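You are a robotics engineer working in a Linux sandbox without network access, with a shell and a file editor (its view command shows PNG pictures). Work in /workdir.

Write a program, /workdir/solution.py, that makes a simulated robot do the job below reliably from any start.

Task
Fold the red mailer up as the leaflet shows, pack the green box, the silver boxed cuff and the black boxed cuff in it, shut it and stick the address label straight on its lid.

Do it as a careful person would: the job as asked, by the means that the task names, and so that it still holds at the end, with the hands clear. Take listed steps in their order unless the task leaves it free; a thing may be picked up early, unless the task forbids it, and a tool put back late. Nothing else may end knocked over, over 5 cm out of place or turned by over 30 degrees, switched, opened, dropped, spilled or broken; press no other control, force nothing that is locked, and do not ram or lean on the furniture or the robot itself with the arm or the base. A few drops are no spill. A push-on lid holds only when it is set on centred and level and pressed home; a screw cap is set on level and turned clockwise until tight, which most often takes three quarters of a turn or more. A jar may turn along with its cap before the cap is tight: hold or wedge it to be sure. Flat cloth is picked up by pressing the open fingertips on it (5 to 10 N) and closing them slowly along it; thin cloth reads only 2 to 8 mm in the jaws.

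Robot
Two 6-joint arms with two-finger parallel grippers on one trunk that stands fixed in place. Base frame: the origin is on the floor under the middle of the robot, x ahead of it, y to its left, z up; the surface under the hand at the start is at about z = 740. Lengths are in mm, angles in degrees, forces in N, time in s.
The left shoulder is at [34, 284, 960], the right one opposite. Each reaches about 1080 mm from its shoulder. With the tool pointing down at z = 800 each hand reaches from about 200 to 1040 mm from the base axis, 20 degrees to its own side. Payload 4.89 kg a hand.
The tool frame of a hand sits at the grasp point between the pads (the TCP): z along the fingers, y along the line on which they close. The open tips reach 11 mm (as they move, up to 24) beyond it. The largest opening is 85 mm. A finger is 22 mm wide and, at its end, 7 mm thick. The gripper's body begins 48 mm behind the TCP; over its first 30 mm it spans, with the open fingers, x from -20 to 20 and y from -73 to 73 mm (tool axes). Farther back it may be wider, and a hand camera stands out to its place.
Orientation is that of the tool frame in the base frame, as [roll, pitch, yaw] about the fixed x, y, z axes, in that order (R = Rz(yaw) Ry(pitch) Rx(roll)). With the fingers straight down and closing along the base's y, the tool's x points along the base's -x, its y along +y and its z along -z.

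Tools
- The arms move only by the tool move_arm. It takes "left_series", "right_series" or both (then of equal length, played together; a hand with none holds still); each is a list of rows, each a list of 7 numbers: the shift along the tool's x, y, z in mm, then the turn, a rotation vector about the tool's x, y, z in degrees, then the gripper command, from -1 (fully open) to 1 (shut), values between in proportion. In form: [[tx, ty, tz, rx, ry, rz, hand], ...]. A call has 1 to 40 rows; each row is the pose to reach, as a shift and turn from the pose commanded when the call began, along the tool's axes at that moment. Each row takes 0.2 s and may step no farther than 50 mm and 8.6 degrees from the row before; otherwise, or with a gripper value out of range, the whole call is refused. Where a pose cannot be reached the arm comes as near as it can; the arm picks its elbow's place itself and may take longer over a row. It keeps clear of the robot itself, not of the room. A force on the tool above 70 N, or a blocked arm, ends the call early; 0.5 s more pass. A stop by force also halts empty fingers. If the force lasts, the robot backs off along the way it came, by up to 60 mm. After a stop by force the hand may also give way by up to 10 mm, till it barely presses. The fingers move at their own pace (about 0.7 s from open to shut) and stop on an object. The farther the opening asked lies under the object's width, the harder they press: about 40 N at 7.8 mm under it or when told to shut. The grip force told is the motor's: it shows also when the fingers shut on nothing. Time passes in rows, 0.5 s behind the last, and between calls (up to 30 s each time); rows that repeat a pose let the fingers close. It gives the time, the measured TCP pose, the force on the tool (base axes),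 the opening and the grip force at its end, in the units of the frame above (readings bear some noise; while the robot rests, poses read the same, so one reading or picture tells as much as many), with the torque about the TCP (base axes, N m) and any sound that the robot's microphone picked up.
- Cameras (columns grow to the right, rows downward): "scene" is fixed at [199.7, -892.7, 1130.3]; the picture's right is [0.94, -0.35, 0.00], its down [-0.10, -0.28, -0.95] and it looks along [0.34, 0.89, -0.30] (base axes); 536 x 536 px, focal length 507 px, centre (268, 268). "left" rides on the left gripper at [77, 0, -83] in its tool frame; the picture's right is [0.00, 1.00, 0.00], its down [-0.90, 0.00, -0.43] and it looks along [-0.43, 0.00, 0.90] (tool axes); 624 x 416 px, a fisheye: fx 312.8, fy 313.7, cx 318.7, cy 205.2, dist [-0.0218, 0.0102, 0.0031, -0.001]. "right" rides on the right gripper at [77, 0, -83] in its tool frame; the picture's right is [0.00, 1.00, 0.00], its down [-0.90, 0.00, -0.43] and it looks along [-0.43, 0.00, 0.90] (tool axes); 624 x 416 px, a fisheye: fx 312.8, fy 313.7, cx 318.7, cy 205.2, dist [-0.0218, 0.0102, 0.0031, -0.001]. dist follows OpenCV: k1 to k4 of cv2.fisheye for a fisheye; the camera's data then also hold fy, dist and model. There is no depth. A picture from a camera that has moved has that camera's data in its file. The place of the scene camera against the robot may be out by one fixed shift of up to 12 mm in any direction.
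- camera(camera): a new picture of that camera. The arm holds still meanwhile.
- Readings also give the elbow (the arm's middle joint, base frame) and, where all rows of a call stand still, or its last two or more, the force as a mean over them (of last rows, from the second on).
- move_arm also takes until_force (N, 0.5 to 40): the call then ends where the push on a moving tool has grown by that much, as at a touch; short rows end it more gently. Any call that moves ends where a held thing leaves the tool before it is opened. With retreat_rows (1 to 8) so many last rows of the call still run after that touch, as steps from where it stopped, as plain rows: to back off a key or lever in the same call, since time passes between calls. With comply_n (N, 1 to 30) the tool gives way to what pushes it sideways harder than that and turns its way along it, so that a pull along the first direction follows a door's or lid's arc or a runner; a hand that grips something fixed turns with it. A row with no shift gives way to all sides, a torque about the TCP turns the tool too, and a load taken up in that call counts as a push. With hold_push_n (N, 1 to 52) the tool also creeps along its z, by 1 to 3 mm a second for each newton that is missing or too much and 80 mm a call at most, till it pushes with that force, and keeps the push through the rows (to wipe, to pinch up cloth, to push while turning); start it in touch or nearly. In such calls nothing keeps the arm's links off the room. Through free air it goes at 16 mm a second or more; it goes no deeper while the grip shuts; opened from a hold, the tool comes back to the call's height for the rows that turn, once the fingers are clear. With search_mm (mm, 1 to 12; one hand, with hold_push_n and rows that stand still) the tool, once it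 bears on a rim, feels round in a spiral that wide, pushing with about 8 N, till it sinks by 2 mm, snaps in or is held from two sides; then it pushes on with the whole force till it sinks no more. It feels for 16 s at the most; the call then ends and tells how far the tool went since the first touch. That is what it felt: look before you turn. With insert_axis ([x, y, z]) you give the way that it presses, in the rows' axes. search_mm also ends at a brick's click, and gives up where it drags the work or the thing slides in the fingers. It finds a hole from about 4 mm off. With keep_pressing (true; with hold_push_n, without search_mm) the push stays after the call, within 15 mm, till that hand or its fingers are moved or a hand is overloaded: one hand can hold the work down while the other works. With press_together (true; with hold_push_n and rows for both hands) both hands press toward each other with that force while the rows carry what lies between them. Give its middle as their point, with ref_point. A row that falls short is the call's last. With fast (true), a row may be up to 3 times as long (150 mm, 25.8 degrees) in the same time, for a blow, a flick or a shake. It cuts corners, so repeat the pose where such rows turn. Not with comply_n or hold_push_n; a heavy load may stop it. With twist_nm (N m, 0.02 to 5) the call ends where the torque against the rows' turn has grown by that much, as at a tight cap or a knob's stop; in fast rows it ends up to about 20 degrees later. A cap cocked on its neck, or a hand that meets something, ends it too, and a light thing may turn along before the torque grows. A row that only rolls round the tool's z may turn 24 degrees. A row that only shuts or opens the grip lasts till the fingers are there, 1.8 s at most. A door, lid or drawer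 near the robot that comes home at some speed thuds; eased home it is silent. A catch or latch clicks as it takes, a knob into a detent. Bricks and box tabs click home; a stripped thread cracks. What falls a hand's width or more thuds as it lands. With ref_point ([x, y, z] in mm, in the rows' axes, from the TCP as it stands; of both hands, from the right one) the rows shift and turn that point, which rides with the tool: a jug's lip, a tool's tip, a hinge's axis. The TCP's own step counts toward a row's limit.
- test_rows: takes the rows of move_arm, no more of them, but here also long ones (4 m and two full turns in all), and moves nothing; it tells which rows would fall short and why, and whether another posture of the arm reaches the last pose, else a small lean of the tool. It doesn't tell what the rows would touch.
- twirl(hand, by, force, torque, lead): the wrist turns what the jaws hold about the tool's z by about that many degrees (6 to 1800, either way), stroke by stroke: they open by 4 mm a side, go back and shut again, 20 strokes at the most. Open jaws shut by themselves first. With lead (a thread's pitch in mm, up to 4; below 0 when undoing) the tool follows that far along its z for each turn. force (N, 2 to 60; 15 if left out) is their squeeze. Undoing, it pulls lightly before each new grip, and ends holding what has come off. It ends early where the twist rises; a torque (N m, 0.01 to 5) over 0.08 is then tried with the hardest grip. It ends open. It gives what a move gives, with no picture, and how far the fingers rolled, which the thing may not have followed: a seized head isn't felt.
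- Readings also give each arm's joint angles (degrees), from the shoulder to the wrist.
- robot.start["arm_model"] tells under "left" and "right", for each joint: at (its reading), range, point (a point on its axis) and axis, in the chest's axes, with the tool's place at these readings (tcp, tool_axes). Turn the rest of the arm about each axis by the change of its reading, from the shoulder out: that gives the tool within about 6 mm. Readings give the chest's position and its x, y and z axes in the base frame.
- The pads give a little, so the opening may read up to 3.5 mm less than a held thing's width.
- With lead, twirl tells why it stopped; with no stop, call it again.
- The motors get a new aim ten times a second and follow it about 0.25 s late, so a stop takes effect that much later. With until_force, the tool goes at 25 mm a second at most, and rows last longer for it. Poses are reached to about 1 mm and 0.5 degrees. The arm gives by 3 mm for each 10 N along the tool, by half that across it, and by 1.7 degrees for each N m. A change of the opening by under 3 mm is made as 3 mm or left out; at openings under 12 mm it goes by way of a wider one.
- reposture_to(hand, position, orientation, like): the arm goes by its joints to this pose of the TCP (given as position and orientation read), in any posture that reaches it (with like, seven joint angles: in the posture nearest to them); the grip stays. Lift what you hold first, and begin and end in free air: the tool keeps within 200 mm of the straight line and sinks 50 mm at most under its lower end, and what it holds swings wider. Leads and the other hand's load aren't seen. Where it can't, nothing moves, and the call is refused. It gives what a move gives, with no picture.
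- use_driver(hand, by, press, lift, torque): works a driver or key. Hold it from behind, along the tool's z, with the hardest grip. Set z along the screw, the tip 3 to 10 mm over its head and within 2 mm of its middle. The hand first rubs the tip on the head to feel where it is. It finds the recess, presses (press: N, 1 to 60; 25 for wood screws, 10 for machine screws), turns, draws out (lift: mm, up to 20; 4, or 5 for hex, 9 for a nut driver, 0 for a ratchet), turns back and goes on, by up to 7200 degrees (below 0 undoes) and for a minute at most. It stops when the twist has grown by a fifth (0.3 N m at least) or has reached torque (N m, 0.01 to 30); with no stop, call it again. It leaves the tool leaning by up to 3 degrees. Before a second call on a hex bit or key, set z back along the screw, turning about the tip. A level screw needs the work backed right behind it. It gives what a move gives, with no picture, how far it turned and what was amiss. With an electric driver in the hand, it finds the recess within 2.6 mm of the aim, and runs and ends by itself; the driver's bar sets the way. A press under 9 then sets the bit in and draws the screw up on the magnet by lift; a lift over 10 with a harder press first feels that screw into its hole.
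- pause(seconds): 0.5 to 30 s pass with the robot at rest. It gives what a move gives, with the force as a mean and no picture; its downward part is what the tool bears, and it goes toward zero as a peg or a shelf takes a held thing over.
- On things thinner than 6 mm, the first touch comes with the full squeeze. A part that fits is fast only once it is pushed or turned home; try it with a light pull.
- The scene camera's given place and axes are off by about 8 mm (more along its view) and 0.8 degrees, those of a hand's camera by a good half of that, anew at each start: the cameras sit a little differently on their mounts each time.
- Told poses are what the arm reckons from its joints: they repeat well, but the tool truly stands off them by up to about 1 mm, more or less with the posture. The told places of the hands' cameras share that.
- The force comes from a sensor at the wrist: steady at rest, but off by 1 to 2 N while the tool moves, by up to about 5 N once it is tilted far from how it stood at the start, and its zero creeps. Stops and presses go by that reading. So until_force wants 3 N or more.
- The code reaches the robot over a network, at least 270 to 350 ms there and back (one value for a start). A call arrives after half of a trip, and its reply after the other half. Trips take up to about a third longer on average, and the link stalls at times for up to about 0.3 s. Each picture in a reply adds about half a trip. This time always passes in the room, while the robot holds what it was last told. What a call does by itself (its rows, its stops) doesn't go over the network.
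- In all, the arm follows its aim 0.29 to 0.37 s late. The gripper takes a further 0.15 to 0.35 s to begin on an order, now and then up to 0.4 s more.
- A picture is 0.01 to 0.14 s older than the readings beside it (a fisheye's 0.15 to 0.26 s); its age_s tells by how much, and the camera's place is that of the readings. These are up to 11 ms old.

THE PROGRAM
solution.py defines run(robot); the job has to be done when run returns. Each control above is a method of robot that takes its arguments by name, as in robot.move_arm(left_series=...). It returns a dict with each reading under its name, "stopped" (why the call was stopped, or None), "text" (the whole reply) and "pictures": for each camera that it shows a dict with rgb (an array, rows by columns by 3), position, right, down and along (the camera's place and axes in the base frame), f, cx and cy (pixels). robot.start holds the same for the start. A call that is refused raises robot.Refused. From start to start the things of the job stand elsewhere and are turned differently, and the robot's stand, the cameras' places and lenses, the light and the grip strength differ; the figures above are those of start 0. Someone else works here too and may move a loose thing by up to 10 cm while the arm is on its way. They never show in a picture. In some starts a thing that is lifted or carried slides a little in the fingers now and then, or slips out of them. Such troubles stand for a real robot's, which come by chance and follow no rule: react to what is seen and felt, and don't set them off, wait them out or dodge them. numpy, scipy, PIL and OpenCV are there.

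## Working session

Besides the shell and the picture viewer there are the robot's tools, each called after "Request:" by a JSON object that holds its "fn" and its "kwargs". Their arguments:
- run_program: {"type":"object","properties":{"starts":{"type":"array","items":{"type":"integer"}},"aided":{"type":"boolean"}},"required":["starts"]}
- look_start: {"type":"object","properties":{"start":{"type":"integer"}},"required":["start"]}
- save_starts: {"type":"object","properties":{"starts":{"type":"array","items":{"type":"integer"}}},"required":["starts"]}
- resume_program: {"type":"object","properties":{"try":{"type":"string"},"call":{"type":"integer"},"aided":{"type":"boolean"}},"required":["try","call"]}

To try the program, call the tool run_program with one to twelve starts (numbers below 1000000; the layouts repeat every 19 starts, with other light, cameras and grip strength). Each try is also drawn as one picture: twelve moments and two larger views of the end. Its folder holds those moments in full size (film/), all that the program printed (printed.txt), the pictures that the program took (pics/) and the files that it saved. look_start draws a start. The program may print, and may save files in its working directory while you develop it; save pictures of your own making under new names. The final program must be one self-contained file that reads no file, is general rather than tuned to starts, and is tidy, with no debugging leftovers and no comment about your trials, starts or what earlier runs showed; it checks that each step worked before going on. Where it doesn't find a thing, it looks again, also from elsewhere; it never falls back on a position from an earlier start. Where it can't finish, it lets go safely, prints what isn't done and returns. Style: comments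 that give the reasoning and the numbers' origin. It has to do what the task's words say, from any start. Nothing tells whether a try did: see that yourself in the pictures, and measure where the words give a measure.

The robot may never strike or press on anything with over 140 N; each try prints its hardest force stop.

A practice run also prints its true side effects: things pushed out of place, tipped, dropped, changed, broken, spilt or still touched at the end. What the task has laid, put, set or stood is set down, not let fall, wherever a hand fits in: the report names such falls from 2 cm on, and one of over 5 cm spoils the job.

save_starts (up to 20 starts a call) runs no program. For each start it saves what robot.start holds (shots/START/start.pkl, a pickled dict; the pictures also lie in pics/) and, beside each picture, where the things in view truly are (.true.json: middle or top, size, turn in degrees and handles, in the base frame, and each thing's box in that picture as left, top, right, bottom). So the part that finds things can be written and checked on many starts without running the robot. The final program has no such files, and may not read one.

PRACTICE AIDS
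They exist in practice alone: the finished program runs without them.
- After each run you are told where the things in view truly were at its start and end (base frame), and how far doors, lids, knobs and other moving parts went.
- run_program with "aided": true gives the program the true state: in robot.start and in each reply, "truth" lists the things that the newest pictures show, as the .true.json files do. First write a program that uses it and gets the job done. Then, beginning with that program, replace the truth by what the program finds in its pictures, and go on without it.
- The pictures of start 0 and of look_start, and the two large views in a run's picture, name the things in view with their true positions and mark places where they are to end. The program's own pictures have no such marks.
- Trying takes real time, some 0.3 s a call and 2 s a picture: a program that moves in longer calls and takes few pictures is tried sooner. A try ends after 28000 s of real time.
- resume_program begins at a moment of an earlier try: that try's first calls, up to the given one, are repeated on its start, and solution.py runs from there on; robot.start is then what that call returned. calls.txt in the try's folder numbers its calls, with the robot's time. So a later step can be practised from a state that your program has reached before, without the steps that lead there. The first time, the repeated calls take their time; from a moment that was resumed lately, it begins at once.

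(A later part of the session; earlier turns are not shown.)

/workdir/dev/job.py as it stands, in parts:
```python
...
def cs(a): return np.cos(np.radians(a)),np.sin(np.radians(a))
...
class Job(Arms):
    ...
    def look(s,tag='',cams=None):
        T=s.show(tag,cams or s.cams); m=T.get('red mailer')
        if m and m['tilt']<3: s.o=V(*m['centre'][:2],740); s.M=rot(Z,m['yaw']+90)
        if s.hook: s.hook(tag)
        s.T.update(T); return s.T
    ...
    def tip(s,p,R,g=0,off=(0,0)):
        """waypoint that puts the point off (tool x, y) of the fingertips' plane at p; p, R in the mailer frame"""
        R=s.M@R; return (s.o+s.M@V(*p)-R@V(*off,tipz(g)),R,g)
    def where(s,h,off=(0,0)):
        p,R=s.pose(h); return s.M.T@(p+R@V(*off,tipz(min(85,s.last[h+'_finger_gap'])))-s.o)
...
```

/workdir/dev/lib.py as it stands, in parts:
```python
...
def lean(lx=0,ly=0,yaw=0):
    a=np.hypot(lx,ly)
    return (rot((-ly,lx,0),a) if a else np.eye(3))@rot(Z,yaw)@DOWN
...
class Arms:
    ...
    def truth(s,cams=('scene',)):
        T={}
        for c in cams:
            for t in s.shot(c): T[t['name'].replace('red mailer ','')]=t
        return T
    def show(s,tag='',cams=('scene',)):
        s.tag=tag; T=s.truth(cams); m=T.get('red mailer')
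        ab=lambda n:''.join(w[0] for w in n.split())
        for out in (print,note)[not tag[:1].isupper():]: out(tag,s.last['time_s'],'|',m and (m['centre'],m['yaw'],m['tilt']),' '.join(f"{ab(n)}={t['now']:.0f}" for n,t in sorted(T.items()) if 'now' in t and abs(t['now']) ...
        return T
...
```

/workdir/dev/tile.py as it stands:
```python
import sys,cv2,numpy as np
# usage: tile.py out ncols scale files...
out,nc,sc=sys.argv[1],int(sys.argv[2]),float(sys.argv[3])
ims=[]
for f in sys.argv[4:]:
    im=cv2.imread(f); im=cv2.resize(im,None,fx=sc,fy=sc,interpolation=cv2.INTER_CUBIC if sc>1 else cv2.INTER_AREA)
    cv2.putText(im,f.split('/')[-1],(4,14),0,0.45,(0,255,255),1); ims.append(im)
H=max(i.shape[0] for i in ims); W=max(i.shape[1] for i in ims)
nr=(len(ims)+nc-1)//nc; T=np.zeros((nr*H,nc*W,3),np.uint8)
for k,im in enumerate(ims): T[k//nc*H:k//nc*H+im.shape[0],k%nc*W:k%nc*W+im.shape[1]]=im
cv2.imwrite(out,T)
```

Request:
{"fn": "run_program", "kwargs": {"starts": [1,9,14,6], "aided": true}}

```text
start 1: the program ran to its end; ended at 913 s after 577 calls; force stops 0; side effects: po label is still touched; picture: runs/065_start1/film.png
truly, at the start (base frame, mm): red mailer middle [424.0, 39.0, 741.0], turned -77.0 degrees; green box middle [359.0, 463.0, 751.0], turned -70.0 degrees; red mailer inside top [428.0, 40.0, 743.0], turned -77.0 degrees; boxed cuff middle [636.0, -336.0, 774.0], turned 158.0 degrees; boxed cuff middle [782.0, -178.0, 774.0], turned 49.0 degrees; address label middle [703.0, 359.0, 815.0], turned -117.0 degrees; red mailer right back ear middle [558.0, -73.0, 741.0], turned to 0.0 degrees (shut 90.0, open 0.0); red mailer right lid wing middle [659.0, -41.0, 741.0], turned to 0.0 degrees (shut 90.0, open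 0.0); red mailer right inner wall middle [478.0, -192.0, 741.0], turned to 0.0 degrees (shut 90.0, open 0.0); red mailer left lid wing middle [599.0, 216.0, 741.0], turned to 0.0 degrees (shut 90.0, open 0.0); red mailer left back ear middle [494.0, 200.0, 741.0], turned to 0.0 degrees (shut 90.0, open 0.0); red mailer right wall top middle [469.0, -151.0, 741.0], turned to 0.0 degrees (shut 90.0, open 0.0); label feeder middle [732.0, 344.0, 777.0], turned -117.0 degrees; red mailer right outer wall middle [459.0, -110.0, 741.0], turned to -0.0 degrees (shut 90.0, open 0.0); red mailer left inner wall middle [370.0, 271.0, 741.0], turned to 0.0 degrees (shut 90.0, open 0.0); red mailer left wall top middle [380.0, 230.0, 741.0], turned to 0.0 degrees (shut 90.0, open 0.0)
truly, at the end (base frame, mm): red mailer middle [490.0, -176.0, 741.0], turned -91.0 degrees; address label middle [489.0, -200.0, 821.0], turned -91.0 degrees; red mailer lid middle [491.0, -176.0, 818.0], turned to 91.5 degrees (shut 90.0, open 0.0); red mailer back wall middle [556.0, -177.0, 781.0], turned to 90.6 degrees (shut 90.0, open 0.0); red mailer right wall top middle [488.0, -286.0, 820.0], turned to 94.0 degrees (shut 90.0, open 0.0); red mailer right lid wing middle [490.0, -278.0, 788.0], turned to 89.8 degrees (shut 90.0, open 0.0); red mailer right inner wall middle [488.0, -282.0, 781.0], turned to 85.5 degrees (shut 90.0, open 0.0); red mailer right outer wall middle [488.0, -290.0, 781.0], turned to 89.7 degrees (shut 90.0, open 0.0); red mailer tuck flap middle [426.0, -175.0, 780.0], turned to 88.2 degrees (shut 90.0, open 0.0); red mailer front wall middle [423.0, -175.0, 781.0], turned to 89.4 degrees (shut 90.0, open 0.0); red mailer left wall top middle [491.0, -66.0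, 820.0], turned to 92.4 degrees (shut 90.0, open 0.0); red mailer left lid wing middle [493.0, -74.0, 788.0], turned to 90.1 degrees (shut 90.0, open 0.0); red mailer left inner wall middle [491.0, -70.0, 781.0], turned to 87.1 degrees (shut 90.0, open 0.0); red mailer left outer wall middle [491.0, -63.0, 781.0], turned to 89.7 degrees (shut 90.0, open 0.0); red mailer left front ear middle [455.0, -65.0, 780.0], turned to 89.6 degrees (shut 90.0, open 0.0)
truly, parts that move: red mailer right back ear turns from 90 (shut) to 0 (open) degrees: 0 at the start, -78.8 to 162.2 on the way, 89.6 at the end; red mailer right lid wing turns from 90 (shut) to 0 (open) degrees: 0 at the start, -13.4 to 168.4 on the way, 89.8 at the end; red mailer right inner wall turns from 90 (shut) to 0 (open) degrees: 0 at the start, 0 to 110.4 on the way, 85.5 at the end; red mailer left lid wing turns from 90 (shut) to 0 (open) degrees: 0 at the start, 0 to 169.1 on the way, 90.1 at the end; red mailer left back ear turns from 90 (shut) to 0 (open) degrees: 0 at the start, -78.8 to 163.9 on the way, 89.6 at the end; red mailer right wall top turns from 90 (shut) to 0 (open) degrees: 0 at the start, 0 to 99 on the way, 94 at the end; red mailer right outer wall turns from 90 (shut) to 0 (open) degrees: -0 at the start, -0 to 90.3 on the way, 89.7 at the end; red mailer left inner wall turns from 90 (shut) to 0 (open) degrees: 0 at the start, 0 to 109.5 on the way, 87.1 at the end
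Squared 120.8 | ([413.0, -173.0, 742.0], -91.0, 0) rlw=80 | F [-0.3 -0.4 -0.4] [-1.4  2.6  4.8]
Back wall 152.6 | ([414.0, -172.0, 741.0], -91.0, 0) lbe=-41 l=-30 rlw=1 | F [-0.3 -0.4 -0.3] [ 0.2 -0.5 -0.5]
Pushed 166.8 | ([500.0, -172.0, 741.0], -90.0, 0) lbe=-34 rbe=-34 rlw=1 | F [-0.3 -0.6 -0.2] [ 0.5 -0.1 -0.2]
Front wall 233.5 | ([502.0, -172.0, 741.0], -91.0, 0) bw=82 fw=91 lbe=-34 lfe=-40 l=-29 rbe=-34 rfe=-41 rlw=1 | F [-0.5 -0.9 -1.2] [-3.1 -0.8 34.4]
Ears 340.4 | ([502.0, -173.0, 741.0], -91.0, 0) bw=71 fw=83 lbe=90 lfe=88 rbe=86 rfe=87 rlw=1 | F [-6.   4.5 30.3] [-0.8  0.8 -0.1]
True 360.0 | ([504.0, -173.0, 741.0], -91.0, 0) bw=88 fw=92 lbe=90 lfe=88 l=-17 rbe=86 rfe=87 | F [-3.8  2.7 29.8] [-0.1  0.3  0. ]
Side 437.2 | ([504.0, -173.0, 741.0], -91.0, 0) bw=88 fw=90 lbe=90 lfe=87 rbe=90 rfe=90 riw=85 rlw=1 row=90 rwt=94 | F [-4.2  2.5 30.8] [ 0.2 -0.2 -0.1]
Side 522.5 | ([505.0, -173.0, 741.0], -91.0, 0) bw=89 fw=90 lbe=90 lfe=90 liw=86 low=90 lwt=93 l=-18 rfe=90 riw=86 row=90 rwt=94 | F [ 0.  -0.4 -0.8] [-4.4  0.9 29.8]
SLIP green box 566.7 height 98
Packed 680.6 | ([489.0, 29.0, 741.0], -97.0, 0) fw=90 lfe=90 liw=87 low=90 lwt=93 l=-22 riw=86 rlw=1 rwt=94 tf=1 | F [-0.5 -0.4  0. ] [-0.2  0.1  0.1]
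recentre [489.  29. 740.] -7.0
Tuck rest 806.9 | ([504.0, -171.0, 742.0], -90.0, 0) bw=90 fw=90 llw=90 lwt=92 l=-12 rfe=90 riw=86 rlw=90 row=90 rwt=95 tf=54 | F [-0.2 -1.6 -2.5] [-0.3  1.4 19.3]
Closed 844.6 | None bw=91 fw=89 lfe=90 liw=87 llw=90 low=90 lwt=92 l=91 riw=86 rlw=90 row=90 rwt=94 tf=89 | F [-0.6 -0.4  0. ] [ 0.   0.1 -0.4]
RuntimeError('left fell short by [10.1 -0.1 -9.6]') ['all:362', 'label:353', 'run:117']
Fail 911.8 | ([490.0, -176.0, 741.0], -91.0, 0) bw=91 fw=89 lfe=90 liw=87 llw=90 low=90 lwt=92 l=92 riw=86 rlw=90 row=90 rwt=94 tf=88 | F [-0.5 -1.1 -1.7] [-1.  -0.8  9.3]

start 9: the program ran to its end; ended at 220 s after 144 calls; force stops 1, the hardest at 70 N; side effects: po mailer is still touched; po mailer front is still touched; picture: runs/065_start9/film.png
truly, at the start (base frame, mm): red mailer middle [384.0, -27.0, 741.0], turned -95.0 degrees; green box middle [304.0, 323.0, 751.0], turned -159.0 degrees; red mailer inside top [388.0, -28.0, 743.0], turned -95.0 degrees; boxed cuff middle [571.0, -386.0, 774.0], turned 15.0 degrees; boxed cuff middle [318.0, -380.0, 774.0], turned -151.0 degrees; address label middle [547.0, 261.0, 815.0], turned -72.0 degrees; label feeder middle [579.0, 270.0, 777.0], turned -72.0 degrees; red mailer left back ear middle [501.0, 103.0, 741.0], turned to 0.0 degrees (shut 90.0, open 0.0); red mailer left lid wing middle [606.0, 85.0, 741.0], turned to 0.0 degrees (shut 90.0, open 0.0); red mailer left inner wall middle [405.0, 210.0, 741.0], turned to 0.0 degrees (shut 90.0, open 0.0); red mailer left wall top middle [402.0, 168.0, 741.0], turned to 0.0 degrees (shut 90.0, open 0.0); red mailer left outer wall middle [398.0, 125.0, 741.0], turned to -0.0 degrees (shut 90.0, open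 0.0); red mailer lid middle [593.0, -47.0, 741.0], turned to -0.0 degrees (shut 90.0, open 0.0); red mailer back wall middle [490.0, -37.0, 741.0], turned to -0.0 degrees (shut 90.0, open 0.0); red mailer right lid wing middle [582.0, -178.0, 741.0], turned to 0.0 degrees (shut 90.0, open 0.0); red mailer tuck flap middle [694.0, -56.0, 741.0], turned to -0.0 degrees (shut 90.0, open 0.0)
truly, at the end (base frame, mm): red mailer middle [505.0, -169.0, 741.0], turned -91.0 degrees; green box middle [304.0, 323.0, 751.0], turned -159.0 degrees; boxed cuff middle [691.0, -630.0, 774.0], turned 0.0 degrees; boxed cuff middle [541.0, -630.0, 774.0], turned -180.0 degrees; address label middle [547.0, 261.0, 815.0], turned -72.0 degrees; red mailer back wall middle [578.0, -171.0, 781.0], turned to 81.0 degrees (shut 90.0, open 0.0); red mailer front wall middle [467.0, -168.0, 769.0], turned to 136.4 degrees (shut 90.0, open 0.0); red mailer left front ear middle [467.0, -28.0, 771.0], turned to -7.1 degrees (shut 90.0, open 0.0); red mailer right back ear middle [590.0, -307.0, 777.0], turned to -31.6 degrees (shut 90.0, open 0.0); red mailer right outer wall middle [501.0, -322.0, 742.0], turned to 0.0 degrees (shut 90.0, open 0.0); red mailer left outer wall middle [509.0, -16.0, 742.0], turned to 0.1 degrees (shut 90.0, open 0.0); red mailer right front ear middle [461.0, -308.0, 770.0], turned to -4.4 degrees (shut 90.0, open 0.0); red mailer lid middle [623.0, -172.0, 871.0], turned to -28.3 degrees (shut 90.0, open 0.0); red mailer left wall top middle [510.0, 26.0, 742.0], turned to -0.0 degrees (shut 90.0, open 0.0); red mailer left back ear middle [596.0, -36.0, 777.0], turned to -31.1 degrees (shut 90.0, open 0.0); red mailer right wall top middle [500.0, -365.0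, 742.0], turned to -0.0 degrees (shut 90.0, open 0.0)
truly, parts that move: red mailer left back ear turns from 90 (shut) to 0 (open) degrees: 0 at the start, -78.8 to 0 on the way, -31.1 at the end; red mailer left lid wing turns from 90 (shut) to 0 (open) degrees: 0 at the start, 0 to 0 on the way, 0 at the end; red mailer left inner wall turns from 90 (shut) to 0 (open) degrees: 0 at the start, 0 to 0 on the way, 0 at the end; red mailer left wall top turns from 90 (shut) to 0 (open) degrees: 0 at the start, 0 to 0 on the way, -0 at the end; red mailer left outer wall turns from 90 (shut) to 0 (open) degrees: -0 at the start, -0 to 0.6 on the way, 0.1 at the end; red mailer lid turns from 90 (shut) to 0 (open) degrees: -0 at the start, -60.2 to 0.1 on the way, -28.3 at the end; red mailer back wall turns from 90 (shut) to 0 (open) degrees: -0 at the start, -0 to 161.8 on the way, 81 at the end; red mailer right lid wing turns from 90 (shut) to 0 (open) degrees: 0 at the start, -13.4 to 79.5 on the way, 1.2 at the end
Squared 116.6 | ([383.0, -170.0, 742.0], -92.0, 0) rlw=79 | F [-0.4 -0.1 -1. ] [1.5 3.7 5.1]
Back wall 146.7 | ([384.0, -170.0, 742.0], -92.0, 0) lbe=-40 l=-29 rlw=1 | F [ 0.  -0.1 -0.9] [ 0.8  0.6 -0.6]
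Pushed 159.3 | ([501.0, -170.0, 742.0], -90.0, 0) lbe=-31 rbe=-31 rlw=1 | F [ 0.2 -0.4 -0.3] [-0.1  0.2 -0.2]
RuntimeError('stopped in row 38 (right hand): the force on the tool passed its limit at 70 N (the readings are from after the stop); the commanded pose is now the measured one') ['all:360', 'front_wall:196', 'run:117']
Fail 218.0 | ([505.0, -169.0, 741.0], -91.0, 0) bw=81 fw=136 lbe=-31 lfe=-7 l=-28 rbe=-32 rfe=-4 | F [-2.9 -0.6  5.7] [1.4 0.5 1.9]

start 14: the program ran to its end; ended at 255 s after 157 calls; force stops 0; side effects: po mailer is still touched; picture: runs/065_start14/film.png
truly, at the start (base frame, mm): red mailer middle [434.0, 114.0, 741.0], turned -101.0 degrees; green box middle [336.0, 371.0, 751.0], turned -71.0 degrees; red mailer inside top [438.0, 113.0, 743.0], turned -101.0 degrees; boxed cuff middle [572.0, -170.0, 774.0], turned 127.0 degrees; boxed cuff middle [528.0, -321.0, 774.0], turned -136.0 degrees; address label middle [628.0, 382.0, 815.0], turned -79.0 degrees; label feeder middle [660.0, 388.0, 777.0], turned -79.0 degrees; red mailer left inner wall middle [480.0, 347.0, 741.0], turned to 0.0 degrees (shut 90.0, open 0.0); red mailer left wall top middle [472.0, 306.0, 741.0], turned to 0.0 degrees (shut 90.0, open 0.0); red mailer left outer wall middle [464.0, 264.0, 741.0], turned to -0.0 degrees (shut 90.0, open 0.0); red mailer left back ear middle [564.0, 231.0, 741.0], turned to 0.0 degrees (shut 90.0, open 0.0); red mailer right back ear middle [509.0, -44.0, 741.0], turned to 0.0 degrees (shut 90.0, open 0.0); red mailer right lid wing middle [614.0, -57.0, 741.0], turned to 0.0 degrees (shut 90.0, open 0.0); red mailer right inner wall middle [387.0, -120.0, 741.0], turned to 0.0 degrees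 (shut 90.0, open 0.0); red mailer right wall top middle [395.0, -78.0, 741.0], turned to 0.0 degrees (shut 90.0, open 0.0); red mailer left lid wing middle [666.0, 202.0, 741.0], turned to 0.0 degrees (shut 90.0, open 0.0)
truly, at the end (base frame, mm): red mailer middle [500.0, -169.0, 741.0], turned -91.0 degrees; green box middle [336.0, 371.0, 751.0], turned -71.0 degrees; red mailer inside top [504.0, -169.0, 743.0], turned -91.0 degrees; boxed cuff middle [540.0, -630.0, 774.0], turned 180.0 degrees; address label middle [628.0, 382.0, 815.0], turned -79.0 degrees; red mailer front wall middle [434.0, -168.0, 781.0], turned to 90.8 degrees (shut 90.0, open 0.0); red mailer back wall middle [572.0, -169.0, 781.0], turned to 81.7 degrees (shut 90.0, open 0.0); red mailer right outer wall middle [498.0, -322.0, 741.0], turned to 0.0 degrees (shut 90.0, open 0.0); red mailer right front ear middle [413.0, -300.0, 780.0], turned to -40.9 degrees (shut 90.0, open 0.0); red mailer left back ear middle [590.0, -35.0, 777.0], turned to -34.0 degrees (shut 90.0, open 0.0); red mailer right back ear middle [588.0, -304.0, 777.0], turned to -34.7 degrees (shut 90.0, open 0.0); red mailer left lid wing middle [620.0, -38.0, 870.0], turned to 0.0 degrees (shut 90.0, open 0.0); red mailer right wall top middle [498.0, -364.0, 741.0], turned to -0.0 degrees (shut 90.0, open 0.0); red mailer lid middle [619.0, -170.0, 870.0], turned to -30.4 degrees (shut 90.0, open 0.0); red mailer right lid wing middle [617.0, -302.0, 871.0], turned to 1.9 degrees (shut 90.0, open 0.0); red mailer right inner wall middle [497.0, -407.0, 742.0], turned to 0.0 degrees (shut 90.0, open 0.0)
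truly, parts that move: red mailer left inner wall turns from 90 (shut) to 0 (open) degrees: 0 at the start, 0 to 0 on the way, 0 at the end; red mailer left wall top turns from 90 (shut) to 0 (open) degrees: 0 at the start, 0 to 0 on the way, 0 at the end; red mailer left outer wall turns from 90 (shut) to 0 (open) degrees: -0 at the start, -0 to 0.6 on the way, 0.2 at the end; red mailer left back ear turns from 90 (shut) to 0 (open) degrees: 0 at the start, -78.8 to 0 on the way, -34 at the end; red mailer right back ear turns from 90 (shut) to 0 (open) degrees: 0 at the start, -78.8 to 0 on the way, -34.7 at the end; red mailer right lid wing turns from 90 (shut) to 0 (open) degrees: 0 at the start, -14 to 79.1 on the way, 1.9 at the end; red mailer right inner wall turns from 90 (shut) to 0 (open) degrees: 0 at the start, 0 to 0 on the way, 0 at the end; red mailer right wall top turns from 90 (shut) to 0 (open) degrees: 0 at the start, 0 to 0 on the way, -0 at the end
Squared 118.2 | ([424.0, -171.0, 742.0], -91.0, 0) rlw=78 | F [-0.1 -0.6 -0.1] [-0.3  5.4 13.9]
Back wall 149.9 | ([429.0, -167.0, 742.0], -91.0, 0) bw=83 lbe=-41 l=-32 rlw=2 | F [ 0.2 -0.4 -0.1] [ 0.5 -0.7 -0.8]
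Pushed 163.3 | ([499.0, -168.0, 742.0], -90.0, 0) lbe=-34 rbe=-34 rlw=2 | F [ 0.3 -0.6 -0.5] [-0.9 -0.9 -0.5]
Front wall 227.8 | ([501.0, -168.0, 741.0], -90.0, 0) bw=82 fw=91 lbe=-34 lfe=-40 l=-30 rbe=-34 rfe=-41 rlw=2 | F [-0.1  0.2  0.4] [-3.  -2.8 34.1]
RuntimeError('stopped in row 14 (left hand): the arm was blocked (hand on something outside); the commanded pose is now the measured one') ['all:360', 'ears:220', 'ear:209', 'run:117']
Fail 253.5 | ([500.0, -169.0, 741.0], -91.0, 0) bw=82 fw=91 lbe=-34 l=-30 rbe=-35 rfe=-41 rlw=2 | F [-0.4  0.9 -0.5] [0.5 1.1 2.7]

start 6: the program ran to its end; ended at 867 s after 550 calls; force stops 0; side effects: po label is still touched; picture: runs/065_start6/film.png
truly, at the start (base frame, mm): red mailer middle [340.0, 24.0, 741.0], turned -101.0 degrees; green box middle [358.0, 446.0, 751.0], turned -142.0 degrees; red mailer inside top [344.0, 23.0, 743.0], turned -101.0 degrees; boxed cuff middle [720.0, -99.0, 774.0], turned -102.0 degrees; boxed cuff middle [538.0, -266.0, 774.0], turned -115.0 degrees; address label middle [562.0, 357.0, 815.0], turned -81.0 degrees; label feeder middle [594.0, 362.0, 777.0], turned -81.0 degrees; red mailer right lid wing middle [523.0, -145.0, 741.0], turned to 0.0 degrees (shut 90.0, open 0.0); red mailer right back ear middle [417.0, -133.0, 741.0], turned to 0.0 degrees (shut 90.0, open 0.0); red mailer lid middle [547.0, -15.0, 741.0], turned to -0.0 degrees (shut 90.0, open 0.0); red mailer tuck flap middle [646.0, -34.0, 741.0], turned to -0.0 degrees (shut 90.0, open 0.0); red mailer back wall middle [445.0, 4.0, 741.0], turned to -0.0 degrees (shut 90.0, open 0.0); red mailer right outer wall middle [312.0, -126.0, 741.0], turned to -0.0 degrees (shut 90.0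, open 0.0); red mailer right wall top middle [304.0, -168.0, 741.0], turned to 0.0 degrees (shut 90.0, open 0.0); red mailer right inner wall middle [296.0, -210.0, 741.0], turned to 0.0 degrees (shut 90.0, open 0.0); red mailer left inner wall middle [385.0, 258.0, 741.0], turned to 0.0 degrees (shut 90.0, open 0.0)
truly, at the end (base frame, mm): red mailer middle [490.0, -171.0, 741.0], turned -92.0 degrees; address label middle [489.0, -195.0, 820.0], turned -92.0 degrees; red mailer lid middle [491.0, -171.0, 818.0], turned to 91.4 degrees (shut 90.0, open 0.0); red mailer back wall middle [556.0, -174.0, 781.0], turned to 90.6 degrees (shut 90.0, open 0.0); red mailer right wall top middle [487.0, -282.0, 820.0], turned to 93.8 degrees (shut 90.0, open 0.0); red mailer right lid wing middle [489.0, -273.0, 788.0], turned to 90.2 degrees (shut 90.0, open 0.0); red mailer right inner wall middle [487.0, -278.0, 781.0], turned to 85.7 degrees (shut 90.0, open 0.0); red mailer right outer wall middle [487.0, -285.0, 781.0], turned to 89.7 degrees (shut 90.0, open 0.0); red mailer tuck flap middle [427.0, -169.0, 780.0], turned to 88.2 degrees (shut 90.0, open 0.0); red mailer front wall middle [423.0, -169.0, 781.0], turned to 89.4 degrees (shut 90.0, open 0.0); red mailer left lid wing middle [495.0, -71.0, 788.0], turned to 93.4 degrees (shut 90.0, open 0.0); red mailer left wall top middle [494.0, -61.0, 820.0], turned to 93.4 degrees (shut 90.0, open 0.0); red mailer left inner wall middle [494.0, -65.0, 781.0], turned to 86.1 degrees (shut 90.0, open 0.0); red mailer left outer wall middle [494.0, -58.0, 781.0], turned to 89.7 degrees (shut 90.0, open 0.0); red mailer left front ear middle [457.0, -60.0, 780.0], turned to 89.6 degrees (shut 90.0, open 0.0); mailer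 leaflet middle [898.0, 42.0, 873.0], turned -86.0 degrees
truly, parts that move: red mailer right lid wing turns from 90 (shut) to 0 (open) degrees: 0 at the start, -13.7 to 169.3 on the way, 90.2 at the end; red mailer right back ear turns from 90 (shut) to 0 (open) degrees: 0 at the start, -78.8 to 159.6 on the way, 89.6 at the end; red mailer lid turns from 90 (shut) to 0 (open) degrees: -0 at the start, -60.8 to 91.4 on the way, 91.4 at the end; red mailer tuck flap turns from 90 (shut) to 0 (open) degrees: -0 at the start, -0.8 to 118.4 on the way, 88.2 at the end; red mailer back wall turns from 90 (shut) to 0 (open) degrees: -0 at the start, -0 to 162.2 on the way, 90.6 at the end; red mailer right outer wall turns from 90 (shut) to 0 (open) degrees: -0 at the start, -0 to 90.3 on the way, 89.7 at the end; red mailer right wall top turns from 90 (shut) to 0 (open) degrees: 0 at the start, 0 to 94.7 on the way, 93.8 at the end; red mailer right inner wall turns from 90 (shut) to 0 (open) degrees: 0 at the start, 0 to 110.8 on the way, 85.7 at the end
Squared 121.0 | ([348.0, -168.0, 742.0], -92.0, 0) rlw=78 | F [-0.7 -0.3  0. ] [ 0.5  4.2 12. ]
Back wall 152.0 | ([349.0, -166.0, 742.0], -92.0, 0) lbe=-40 l=-31 rlw=2 | F [-0.2  0.3 -0.3] [ 0.6  0.3 -0.2]
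Pushed 165.1 | ([500.0, -168.0, 742.0], -90.0, 0) lbe=-31 rbe=-31 rlw=2 | F [-0.1 -0.1 -0.4] [ 0.4 -0.9 -0.3]
Front wall 230.2 | ([502.0, -167.0, 741.0], -91.0, 0) bw=81 fw=91 lbe=-31 lfe=-40 l=-29 rbe=-32 rfe=-41 rlw=2 | F [ 0.1  0.4 -0.2] [-4.1 -0.9 35.1]
Ears 337.4 | ([503.0, -168.0, 741.0], -91.0, 0) bw=71 fw=81 lbe=88 lfe=87 rbe=85 rfe=88 rlw=2 | F [-3.7  0.7 28.4] [ 0.4 -1.   0.3]
True 356.9 | ([503.0, -168.0, 741.0], -91.0, 0) bw=87 fw=92 lbe=88 lfe=87 l=-17 rbe=84 rfe=88 | F [-3.8  1.7 30.1] [ 0.5  0.1 -0.2]
Side 430.4 | ([503.0, -168.0, 741.0], -91.0, 0) bw=88 fw=91 lbe=88 lfe=87 rbe=90 rfe=90 riw=86 rlw=2 row=90 rwt=94 | F [-4.4  1.9 29.8] [ 0.1 -0.4 -0.6]
Side 517.0 | ([504.0, -167.0, 741.0], -91.0, 0) bw=89 fw=91 lbe=90 lfe=90 liw=86 low=90 lwt=94 l=-18 riw=86 rlw=2 row=90 rwt=94 | F [-0.7 -0.1 -0.4] [-3.4  2.2 29.2]
SLIP boxed cuff 624.0 height 98
Packed 660.8 | ([503.0, -167.0, 741.0], -91.0, 0) fw=91 lbe=90 lfe=90 liw=86 low=90 lwt=94 l=-18 rlw=2 rwt=94 tf=1 | F [-0.5 -0.1  0.7] [-0.6  0.3 -0.8]
Tuck rest 762.6 | ([506.0, -167.0, 741.0], -91.0, 0) bw=91 fw=91 llw=94 lwt=93 l=-11 rfe=90 riw=86 rlw=90 row=90 rwt=95 tf=55 | F [ 1.3  0.6 -0.7] [ 0.4 -0.3 20.7]
Closed 800.1 | None bw=91 fw=89 liw=86 llw=93 low=90 lwt=93 l=91 riw=86 rlw=90 row=90 rwt=94 tf=89 | F [-0.9 -0.6 -0.3] [ 0.2 -0.2 -1.3]
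RuntimeError('left fell short by [ 18.4   2.1 -16.4]') ['all:362', 'label:353', 'run:117']
Fail 865.0 | ([490.0, -171.0, 741.0], -92.0, 0) bw=91 fw=89 lfe=90 liw=86 llw=93 low=90 lwt=93 l=91 riw=86 rlw=90 row=90 rwt=94 tf=88 | F [-0.6  0.2  0.7] [-1.1 -1.2  9.2]
```

```bash
cd /workdir/runs && echo "== 9"; tail -9 065_start9/log.txt | cut -c1-200; echo "== 14"; tail -12 065_start14/log.txt | cut -c1-200; echo "== 1"; grep -A14 -B8 "left the tool" 065_start1/log.txt | awk '/t=5[5-9]/||/^[a-z]/' | cut -c1-170|head -30; for s in 1 6; do grep -E "out of reach" 065_start$s/log.txt | cut -c1-250; done; python - <<'E'
import json
for s,a,b in ((1,545,690),(6,600,665)):
    print('--',s)
    for l in open(f'/workdir/runs/065_start{s}/truth.jsonl'):
        d=json.loads(l)
        if not a<d['time_s']<b or d['cam']=='scene': continue
        h='left' if d['cam']=='left' else 'right'
        c=[(t['name'][:3],t['centre'],t['yaw'],t['tilt']) for t in d['truth'] if t['name'] in('red mailer','green box' if s==1 else 'boxed cuff')]
        if (s==1)==(h=='left'): print(d['tag'],d['time_s'],d[h+'_position'],c)
E
```

```text
== 9
  t=197.8 left n=2 err=[ 0.1  0.5 -0. ] F=[-1.4 -2.5  2.1] gap=3.3/18   
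pinched 197.8 | ([501.0, -170.0, 741.0], -90.0, 0) bw=81 lfe=79 l=-28 rbe=-31 rlw=1 | F [-1.4 -2.5  2.1] [-7.2 -1.4 35.4]
  t=203.4 left n=21 err=[0.6 0.5 0.5] F=[1.5 0.2 4.6] gap=3.3/19   
raised 203.4 | ([502.0, -170.0, 741.0], -91.0, 0) bw=81 fw=96 lfe=6 l=-28 rbe=-31 | F [1.5 0.2 4.6] [-5.6 -0.6 35.3]
  t=206.8 left n=10 err=[0.7 0.9 0.4] F=[1.  1.8 5.2] gap=3.3/19   
  t=209.1 left n=4 err=[ 0.2  1.1 -0. ] F=[-1.3  0.1  4.1] gap=49.9/0   
rests 209.1 | ([502.0, -170.0, 741.0], -91.0, 0) bw=81 fw=49 lfe=2 l=-28 rbe=-32 | F [-1.3  0.1  4.1] [-5.5 -1.6 35.4]
  t=218.0 left n=38 err=[-10.7  -0.9  18.9] F=[-2.9 -0.6  5.7] gap=0.0/20  stopped in row 38 (right hand): the force on the tool passed its limit 
Fail 218.0 | ([505.0, -169.0, 741.0], -91.0, 0) bw=81 fw=136 lbe=-31 lfe=-7 l=-28 rbe=-32 rfe=-4 | F [-2.9 -0.6  5.7] [1.4 0.5 1.9]
== 14
  t=237.2 left n=13 err=[-0.1 -0.2  0.4] F=[-0.2 -0.4 -0.1] gap=0.0/33   
  t=237.2 right n=13 err=[0.  0.4 0.2] F=[0.2 0.7 0. ] gap=0.0/35   
ready 237.2 | ([500.0, -168.0, 742.0], -91.0, 0) lbe=-34 lfe=-40 rbe=-35 rfe=-41 rlw=2 | F [-0.2 -0.4 -0.1] [0.2 0.7 0. ]
  t=239.9 left n=1 err=[ 0.  -0.2  0.4] F=[-0.3 -0.5 -0.1] gap=0.0/33   
  t=241.0 right n=1 err=[0.  0.4 0.2] F=[0.3 0.7 0.1] gap=0.0/36   
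  t=244.3 left n=12 err=[-0.3  0.4  0.4] F=[ 0.1 -0.3 -0.2] gap=0.0/33   
  t=244.3 right n=12 err=[ 0.8  0.2 -0.3] F=[ 0.4 -0.3 -0.5] gap=0.0/35   
  t=246.0 right n=4 err=[0.8 0.9 0.5] F=[0.7 0.3 0.4] gap=0.0/35   
  t=247.8 right n=1 err=[ 0.9  0.5 10.3] F=[ 0.5 -0.2  0.9] gap=0.0/34 ['until_force'] stopped in row 1 (right hand): the force on the tool changed by as muc 
  t=249.9 right n=6 err=[ 0.   0.2 -0.7] F=[-5.4 -1.3 27.8] gap=0.0/34 ['hold_push_n', 'keep_pressing', 'insert_axis']  
  t=253.5 left n=15 err=[45.1 70.  16.7] F=[-0.4  0.9 -0.5] gap=0.0/33  stopped in row 14 (left hand): the arm was blocked (hand on something  
Fail 253.5 | ([500.0, -169.0, 741.0], -91.0, 0) bw=82 fw=91 lbe=-34 l=-30 rbe=-35 rfe=-41 rlw=2 | F [-0.4  0.9 -0.5] [0.5 1.1 2.7]
== 1
free 485.9 | ([504.0, -174.0, 741.0], -91.0, 0) bw=88 fw=90 lbe=90 liw=9 low=44 lwt=11 l=-18 riw=85 rlw=1 row=90 rwt=94 | F [-0.8 -1.3 -2.3] [-6.6 -3.1 30.3]
two 493.0 | ([504.0, -174.0, 741.0], -91.0, 0) bw=88 fw=90 lbe=90 lfe=90 liw=23 low=90 lwt=41 l=-18 riw=86 row=90 rwt=94 | F [-0.9  1.3 -0.3] [-6.2 -2.7 30. ]
rolled 498.0 | ([504.0, -174.0, 741.0], -91.0, 0) bw=88 fw=90 lbe=90 lfe=90 liw=64 low=90 lwt=99 riw=86 row=90 rwt=94 | F [ 0.1 -5.9  5.8] [-6.  -2.3 30.2]
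g19 502.9 | ([504.0, -174.0, 741.0], -91.0, 0) bw=88 fw=90 lbe=90 lfe=90 liw=74 low=89 lwt=92 riw=86 row=90 rwt=94 | F [-2.  -8.7  7.8] [-5.  -2.1 29. ]
g14 508.6 | ([504.0, -174.0, 741.0], -91.0, 0) bw=88 fw=90 lbe=90 lfe=90 liw=99 low=90 lwt=74 riw=86 row=90 rwt=94 | F [ 0.4 -8.7  3.5] [-5.6 -1.2 30. ]
g0 513.4 | ([505.0, -173.0, 741.0], -91.0, 0) bw=87 fw=90 lbe=90 lfe=90 liw=109 low=90 lwt=71 riw=86 row=90 rwt=94 | F [ 0.  -4.4  2.5] [-5.3 -0.8 30.2]
  t=552.1 left n=2 err=[-0.9 -0.7  0.3] F=[-3.6 -1.4  8.4] gap=39.3/25   
  t=553.6 left n=3 err=[-0.5 -0.5 -0.4] F=[-0.5 -0.2 -0.6] gap=39.3/25   
  t=558.0 left n=14 err=[-0.9 -0.4 -0.7] F=[-0.4 -0.5 -0.3] gap=39.3/25   
  t=561.2 left n=11 err=[-0.5  0.2 -0.5] F=[-0.6 -0.4 -1. ] gap=39.3/25   
carried 561.2 | ([505.0, -173.0, 741.0], -91.0, 0) lbe=90 lfe=90 liw=86 low=90 lwt=93 l=-18 rbe=90 riw=86 rlw=1 row=90 rwt=94 | F [-0.6 -0.4 -1. ] [ 0.   0.4 -0.3]
  t=565.3 left n=8 err=[ 0.4  0.1 -0.9] F=[-0.3  0.2 -0.9] gap=39.3/25   
  t=566.7 left n=3 err=[ 0.2  0.  -0.1] F=[-0.3 -0.3 -0.2] gap=32.1/0  stopped in row 3 (left hand): the held thing left the tool; the comman 
  t=568.1 left n=2 err=[ 0.   0.  -0.1] F=[-0.4 -0.6 -0.3] gap=33.6/0   
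  t=570.0 left n=2 err=[ 0.1 -0.3 -0.2] F=[-0.3  0.3  0. ] gap=64.8/0   
  t=573.0 left n=6 err=[-0.4  0.2 -0.7] F=[-0.5 -0.3  0. ] gap=64.8/0   
  t=576.1 left n=1 err=[ 0.2 -0.5  0.1] F=[-0.6 -0.4  0. ] gap=64.8/0 ['until_force']  
  t=578.5 left n=2 err=[ 0.1 -0.4  0.3] F=[-0.4 -0.6  0. ] gap=39.3/23   
  t=580.1 left n=3 err=[-0.2 -0.1  0.1] F=[-0.2 -0.5 -0.6] gap=39.3/24   
  t=583.3 left n=9 err=[-0.2 -0.   0.4] F=[-0.6 -1.1  0. ] gap=39.3/23   
  t=586.5 left n=11 err=[-0.2 -0.  -0.1] F=[-0.4 -0.7 -1.1] gap=39.3/24   
carried 586.5 | ([489.0, 29.0, 741.0], -97.0, 0) bw=90 fw=90 lbe=90 lfe=90 liw=87 low=90 lwt=93 l=-22 rwt=94 tf=1 | F [-0.4 -0.7 -1.1] [-0.2  0.4 -0.2]
  t=589.2 left n=1 err=[ 0.1 -0.3 -0.3] F=[-0.3 -0.7 -0.6] gap=39.3/23   
  t=590.7 left n=3 err=[ 0.3 -0.3 -0.1] F=[-0.2 -0.2 -1.1] gap=39.3/24   
above 821.0 | ([501.0, -176.0, 741.0], -90.0, 0) bw=90 liw=87 llw=90 low=90 lwt=92 l=-11 riw=85 rlw=90 rwt=94 tf=56 | F [-0.1  0.2  0.7] [-0.1 -0.1 -0.8]
v105 823.3 | ([501.0, -176.0, 741.0], -90.0, 0) bw=90 fw=90 liw=87 llw=90 lwt=92 l=5 riw=85 rlw=90 rwt=94 tf=102 | F [-0.3  0.8  3.6] [-0.3 -0.2 -0.7]
vee 825.8 | ([501.0, -176.0, 741.0], -90.0, 0) bw=90 fw=90 liw=87 llw=90 lwt=92 l=15 riw=86 rlw=90 rwt=94 tf=114 | F [-1.5 -0.3  2.9] [-0.1  0.3 -0.3]
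v40 830.4 | ([500.0, -176.0, 741.0], -90.0, 0) bw=91 fw=90 liw=87 llw=90 lwt=92 l=37 riw=86 rlw=90 rwt=94 tf=117 | F [ 0.2 -2.4  2.6] [ 0.   0.1 -0.2]
v63 833.0 | ([501.0, -176.0, 741.0], -90.0, 0) bw=91 fw=90 liw=87 llw=90 lwt=92 l=61 rfe=90 rlw=90 rwt=94 tf=117 | F [-1.2 -1.2  1.7] [-0.1  0.2 -0.4]
down 836.3 | ([490.0, -176.0, 741.0], -91.0, 0) fw=89 liw=87 llw=90 lwt=92 l=91 rfe=90 riw=86 rlw=90 rwt=94 tf=89 | F [ 0.5 -0.5  1.5] [-0.1  0.2 -0.4]
left hand out of reach, approached as far as the arm can: row 16 (row 16: the arm would meet the other arm; short by 5.0 mm and 0.0 degrees)
left hand out of reach, approached as far as the arm can: row 14 (row 14: the arm would meet the other arm; short by 7.0 mm and 0.0 degrees)
-- 1
pick 546.2 [341.5, 375.4, 799.7] [('red', [505.0, -173.0, 741.0], -91.0, 0), ('gre', [342.0, 376.0, 751.0], -68.0, 0)]
carry 553.6 [341.5, 375.5, 781.3] [('red', [505.0, -173.0, 741.0], -91.0, 0), ('gre', [341.0, 375.0, 765.0], -68.0, 0)]
carried 561.2 [498.9, 77.3, 864.2] [('red', [505.0, -173.0, 741.0], -91.0, 0), ('gre', [499.0, 78.0, 848.0], -1.0, 1)]
pick 570.0 [517.3, -173.5, 886.8] [('red', [505.0, -173.0, 741.0], -91.0, 0), ('gre', [511.0, -145.0, 754.0], -1.0, 0)]
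pick 573.0 [510.6, -144.8, 799.0] [('red', [505.0, -173.0, 741.0], -91.0, 0), ('gre', [511.0, -145.0, 754.0], -1.0, 0)]
carry 580.1 [510.8, -145.1, 781.8] [('red', [505.0, -173.0, 741.0], -91.0, 0), ('gre', [511.0, -144.0, 769.0], -1.0, 0)]
carried 586.5 [499.2, 77.1, 864.6] [('red', [489.0, 29.0, 741.0], -97.0, 0), ('gre', [499.0, 78.0, 852.0], -1.0, 0)]
green in 598.4 [501.2, 27.3, 890.6] [('red', [489.0, 29.0, 741.0], -97.0, 0), ('gre', [501.0, 28.0, 754.0], -7.0, 0)]
carried 623.5 [490.7, 205.2, 964.7] [('red', [489.0, 29.0, 741.0], -97.0, 0), ('gre', [501.0, 28.0, 754.0], -7.0, 0)]
cuff in 636.6 [490.6, 205.2, 964.7] [('red', [489.0, 29.0, 741.0], -97.0, 0), ('gre', [501.0, 28.0, 754.0], -7.0, 0)]
carried 662.5 [490.7, 205.2, 964.7] [('red', [489.0, 29.0, 741.0], -97.0, 0), ('gre', [501.0, 28.0, 754.0], -7.0, 0)]
cuff in 674.9 [490.7, 205.2, 964.7] [('red', [489.0, 29.0, 741.0], -97.0, 0), ('gre', [501.0, 28.0, 754.0], -7.0, 0)]
Packed 680.6 [490.7, 205.3, 964.6] [('red', [489.0, 29.0, 741.0], -97.0, 0), ('gre', [501.0, 28.0, 754.0], -7.0, 0)]
ready 686.1 [490.6, 205.1, 964.7] [('red', [489.0, 29.0, 741.0], -97.0, 0), ('gre', [501.0, 28.0, 754.0], -7.0, 0)]
-- 6
cuff in 601.0 [514.6, -112.6, 889.9] [('red', [503.0, -167.0, 741.0], -91.0, 0), ('box', [516.0, -114.0, 777.0], 179.0, 0), ('box', [541.0, -630.0, 774.0], 180.0, 0)]
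pick 607.2 [540.6, -629.9, 935.2] [('red', [503.0, -167.0, 741.0], -91.0, 0), ('box', [516.0, -114.0, 777.0], 179.0, 0), ('box', [541.0, -630.0, 774.0], 180.0, 0)]
pick 610.0 [541.7, -629.6, 843.3] [('red', [503.0, -167.0, 741.0], -91.0, 0), ('box', [516.0, -114.0, 777.0], 179.0, 0), ('box', [541.0, -630.0, 774.0], 180.0, 0)]
carry 617.6 [541.8, -629.7, 815.4] [('red', [503.0, -167.0, 741.0], -91.0, 0), ('box', [516.0, -114.0, 777.0], 179.0, 0), ('box', [540.0, -630.0, 789.0], 180.0, 0)]
pick 627.2 [488.4, -416.0, 933.3] [('red', [503.0, -167.0, 741.0], -91.0, 0), ('box', [516.0, -114.0, 777.0], 179.0, 0), ('box', [480.0, -414.0, 774.0], 165.0, 0)]
pick 630.2 [480.6, -414.0, 843.3] [('red', [503.0, -167.0, 741.0], -91.0, 0), ('box', [516.0, -114.0, 777.0], 179.0, 0), ('box', [480.0, -414.0, 774.0], 165.0, 0)]
carry 637.9 [480.3, -414.0, 815.0] [('red', [503.0, -167.0, 741.0], -91.0, 0), ('box', [516.0, -114.0, 777.0], 179.0, 0), ('box', [480.0, -414.0, 789.0], 165.0, 0)]
carried 642.9 [488.8, -416.5, 897.6] [('red', [503.0, -167.0, 741.0], -91.0, 0), ('box', [516.0, -114.0, 777.0], 179.0, 0), ('box', [489.0, -417.0, 871.0], 179.0, 0)]
cuff in 655.2 [513.2, -220.8, 890.5] [('red', [503.0, -167.0, 741.0], -91.0, 0), ('box', [516.0, -114.0, 777.0], 179.0, 0), ('box', [514.0, -221.0, 777.0], 179.0, 0)]
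Packed 660.8 [490.9, -216.6, 1040.4] [('red', [503.0, -167.0, 741.0], -91.0, 0), ('box', [516.0, -114.0, 777.0], 179.0, 0), ('box', [514.0, -221.0, 777.0], 179.0, 0)]
```

```bash
cd /workdir/runs && grep -E " (209.1|218.0) s" 065_start9/calls.txt | cut -c1-150; for s in 1 6 14; do grep -A5 "^rests" 065_start$s/log.txt | cut -c1-170; done; ls 065_start9/pics | tail -4; cd ..; python dev/tile.py tmp/a.png 3 1 $(ls runs/065_start9/pics/*.png | tail -3)
```

```text
139 209.1 s move_arm
141 218.0 s move_arm
rests 218.3 | ([501.0, -172.0, 741.0], -91.0, 0) bw=82 fw=50 lfe=1 l=-29 rbe=-34 | F [-0.4 -1.3 -3.2] [-4.6 -1.4 35. ]
  t=227.4 left n=38 err=[-3.1 -1.3 10.7] F=[-14.7   1.2  20.1] gap=0.0/31   
160 227.4 | ([502.0, -172.0, 741.0], -91.0, 0) bw=82 fw=154 lbe=-34 lfe=-51 l=-29 rbe=-34 rfe=-50 | F [-14.7   1.2  20.1] [-3.  -0.9 34.2]
  t=230.4 left n=8 err=[ 1.  -1.5  0.9] F=[-7.4  2.8 34. ] gap=0.0/31 ['hold_push_n', 'insert_axis']  
over 230.4 | ([502.0, -172.0, 741.0], -91.0, 0) bw=82 fw=162 lbe=-34 lfe=-79 l=-29 rbe=-34 rfe=-79 | F [-7.4  2.8 34. ] [-2.5 -0.9 33.5]
  t=233.5 left n=8 err=[-0.6  1.7 -6.1] F=[-0.5 -0.9 -1.2] gap=0.0/29   
rests 214.2 | ([502.0, -167.0, 741.0], -90.0, 0) bw=81 fw=50 lfe=1 l=-29 rbe=-32 | F [ 2.   0.2 -0.5] [-4.1 -1.2 35.3]
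  t=223.2 left n=38 err=[-3.5 -0.4 10.7] F=[-13.3   0.6  20.7] gap=0.0/30   
160 223.2 | ([502.0, -167.0, 741.0], -90.0, 0) bw=81 fw=153 lbe=-31 lfe=-48 l=-29 rbe=-32 rfe=-47 | F [-13.3   0.6  20.7] [-3.5 -1.3 34.2]
  t=226.3 left n=8 err=[ 0.9 -0.2  0.4] F=[-8.6  2.9 34.8] gap=0.0/30 ['hold_push_n', 'insert_axis']  
over 226.3 | ([502.0, -167.0, 741.0], -91.0, 0) bw=81 fw=162 lbe=-31 lfe=-79 l=-29 rbe=-32 rfe=-79 | F [-8.6  2.9 34.8] [-3.  -1.2 33.3]
  t=230.2 left n=8 err=[ 0.2  0.9 -5.4] F=[ 0.1  0.4 -0.2] gap=0.0/32   
rests 212.7 | ([500.0, -168.0, 741.0], -90.0, 0) bw=82 fw=50 lfe=2 l=-30 rbe=-34 | F [-1.2  0.9  0. ] [-4.6 -3.3 34.9]
  t=221.8 left n=38 err=[-3.1 -0.6 10.1] F=[-15.1   3.6  21.3] gap=0.0/35   
160 221.8 | ([501.0, -168.0, 741.0], -90.0, 0) bw=82 fw=154 lbe=-34 lfe=-53 l=-30 rbe=-34 rfe=-52 | F [-15.1   3.6  21.3] [-2.6 -3.3 33.6]
  t=224.8 left n=8 err=[ 1.4 -0.3 -0.1] F=[-10.1   4.   33.9] gap=0.0/34 ['hold_push_n', 'insert_axis']  
over 224.8 | ([501.0, -168.0, 741.0], -90.0, 0) bw=82 fw=162 lbe=-34 lfe=-79 l=-30 rbe=-34 rfe=-79 | F [-10.1   4.   33.9] [-2.5 -3.2 33.2]
  t=227.8 left n=8 err=[-1.3  1.4 -4.9] F=[-0.1  0.2  0.4] gap=0.0/33   
162_left.json
162_left.png
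163_right.json
163_right.png
```

View /workdir/tmp/a.png

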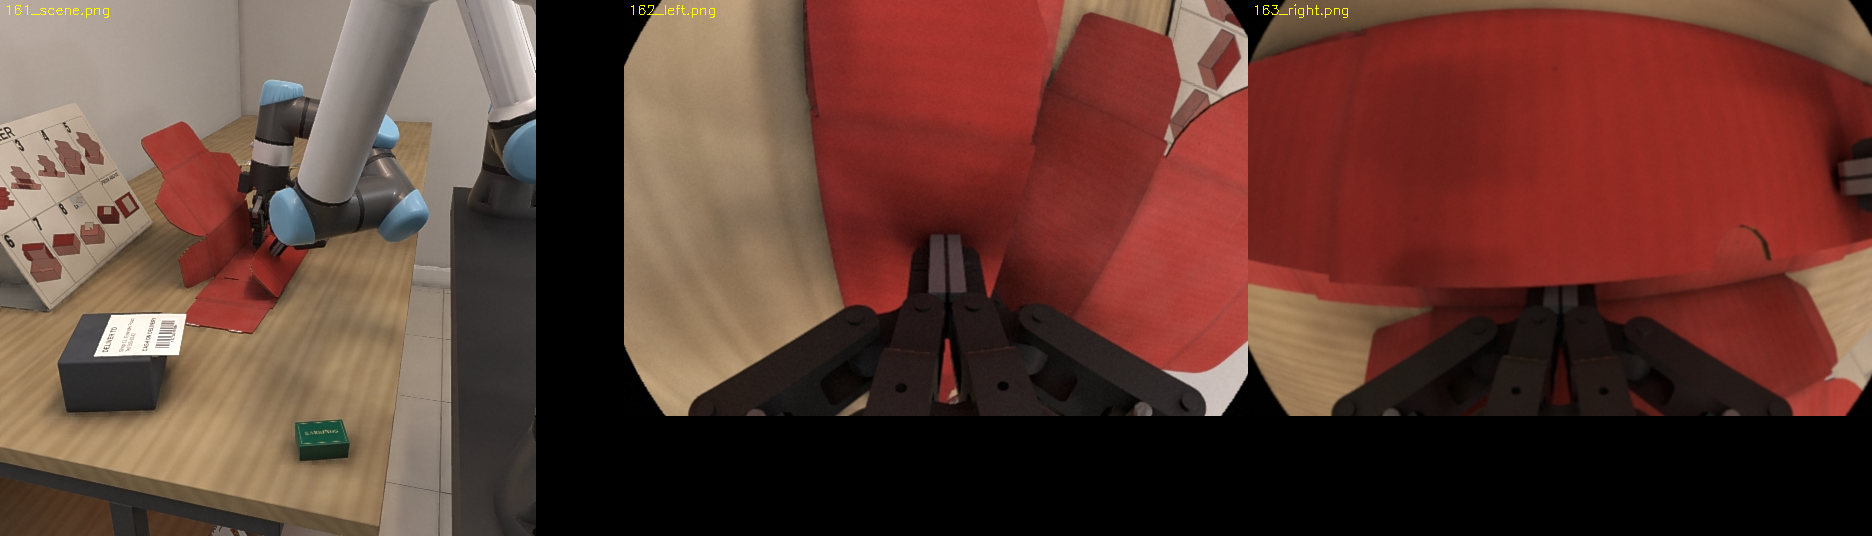

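```bash
cd /workdir && cat > tmp/x.py <<'E'

def run(robot):
    s=Job(robot); s.look('x'); s.gap['left']=50
    def push(a,r=64):
        c,sn=cs(a); R=lean(-np.interp(a,[120,170],[42,25]),np.interp(a,[90,150],[0,15]),-90)
        return s.tip((-66.5-r*c-1.5*sn,60,1.5+r*sn-1.5*c),R,0,(0,7))
    s.run('left',[s.tip((-150,200,130),lean(-20,20)),s.tip((-180,120,100),lean(-35,10,-70)),push(25,120),push(25,70)]+[push(a,62) for a in (38,50,65,80,95,110,125)])
    s.only=('fw','lfe','rfe')
    for a in range(130,163,4):
        s.run('left',[push(a,62)]); s.show(f'A{a}'); print('    ',s.where('right'),s.last['right_ft_torque'])
E
cat dev/lib.py dev/job.py tmp/x.py > solution.py
```

```text
(no output)
```

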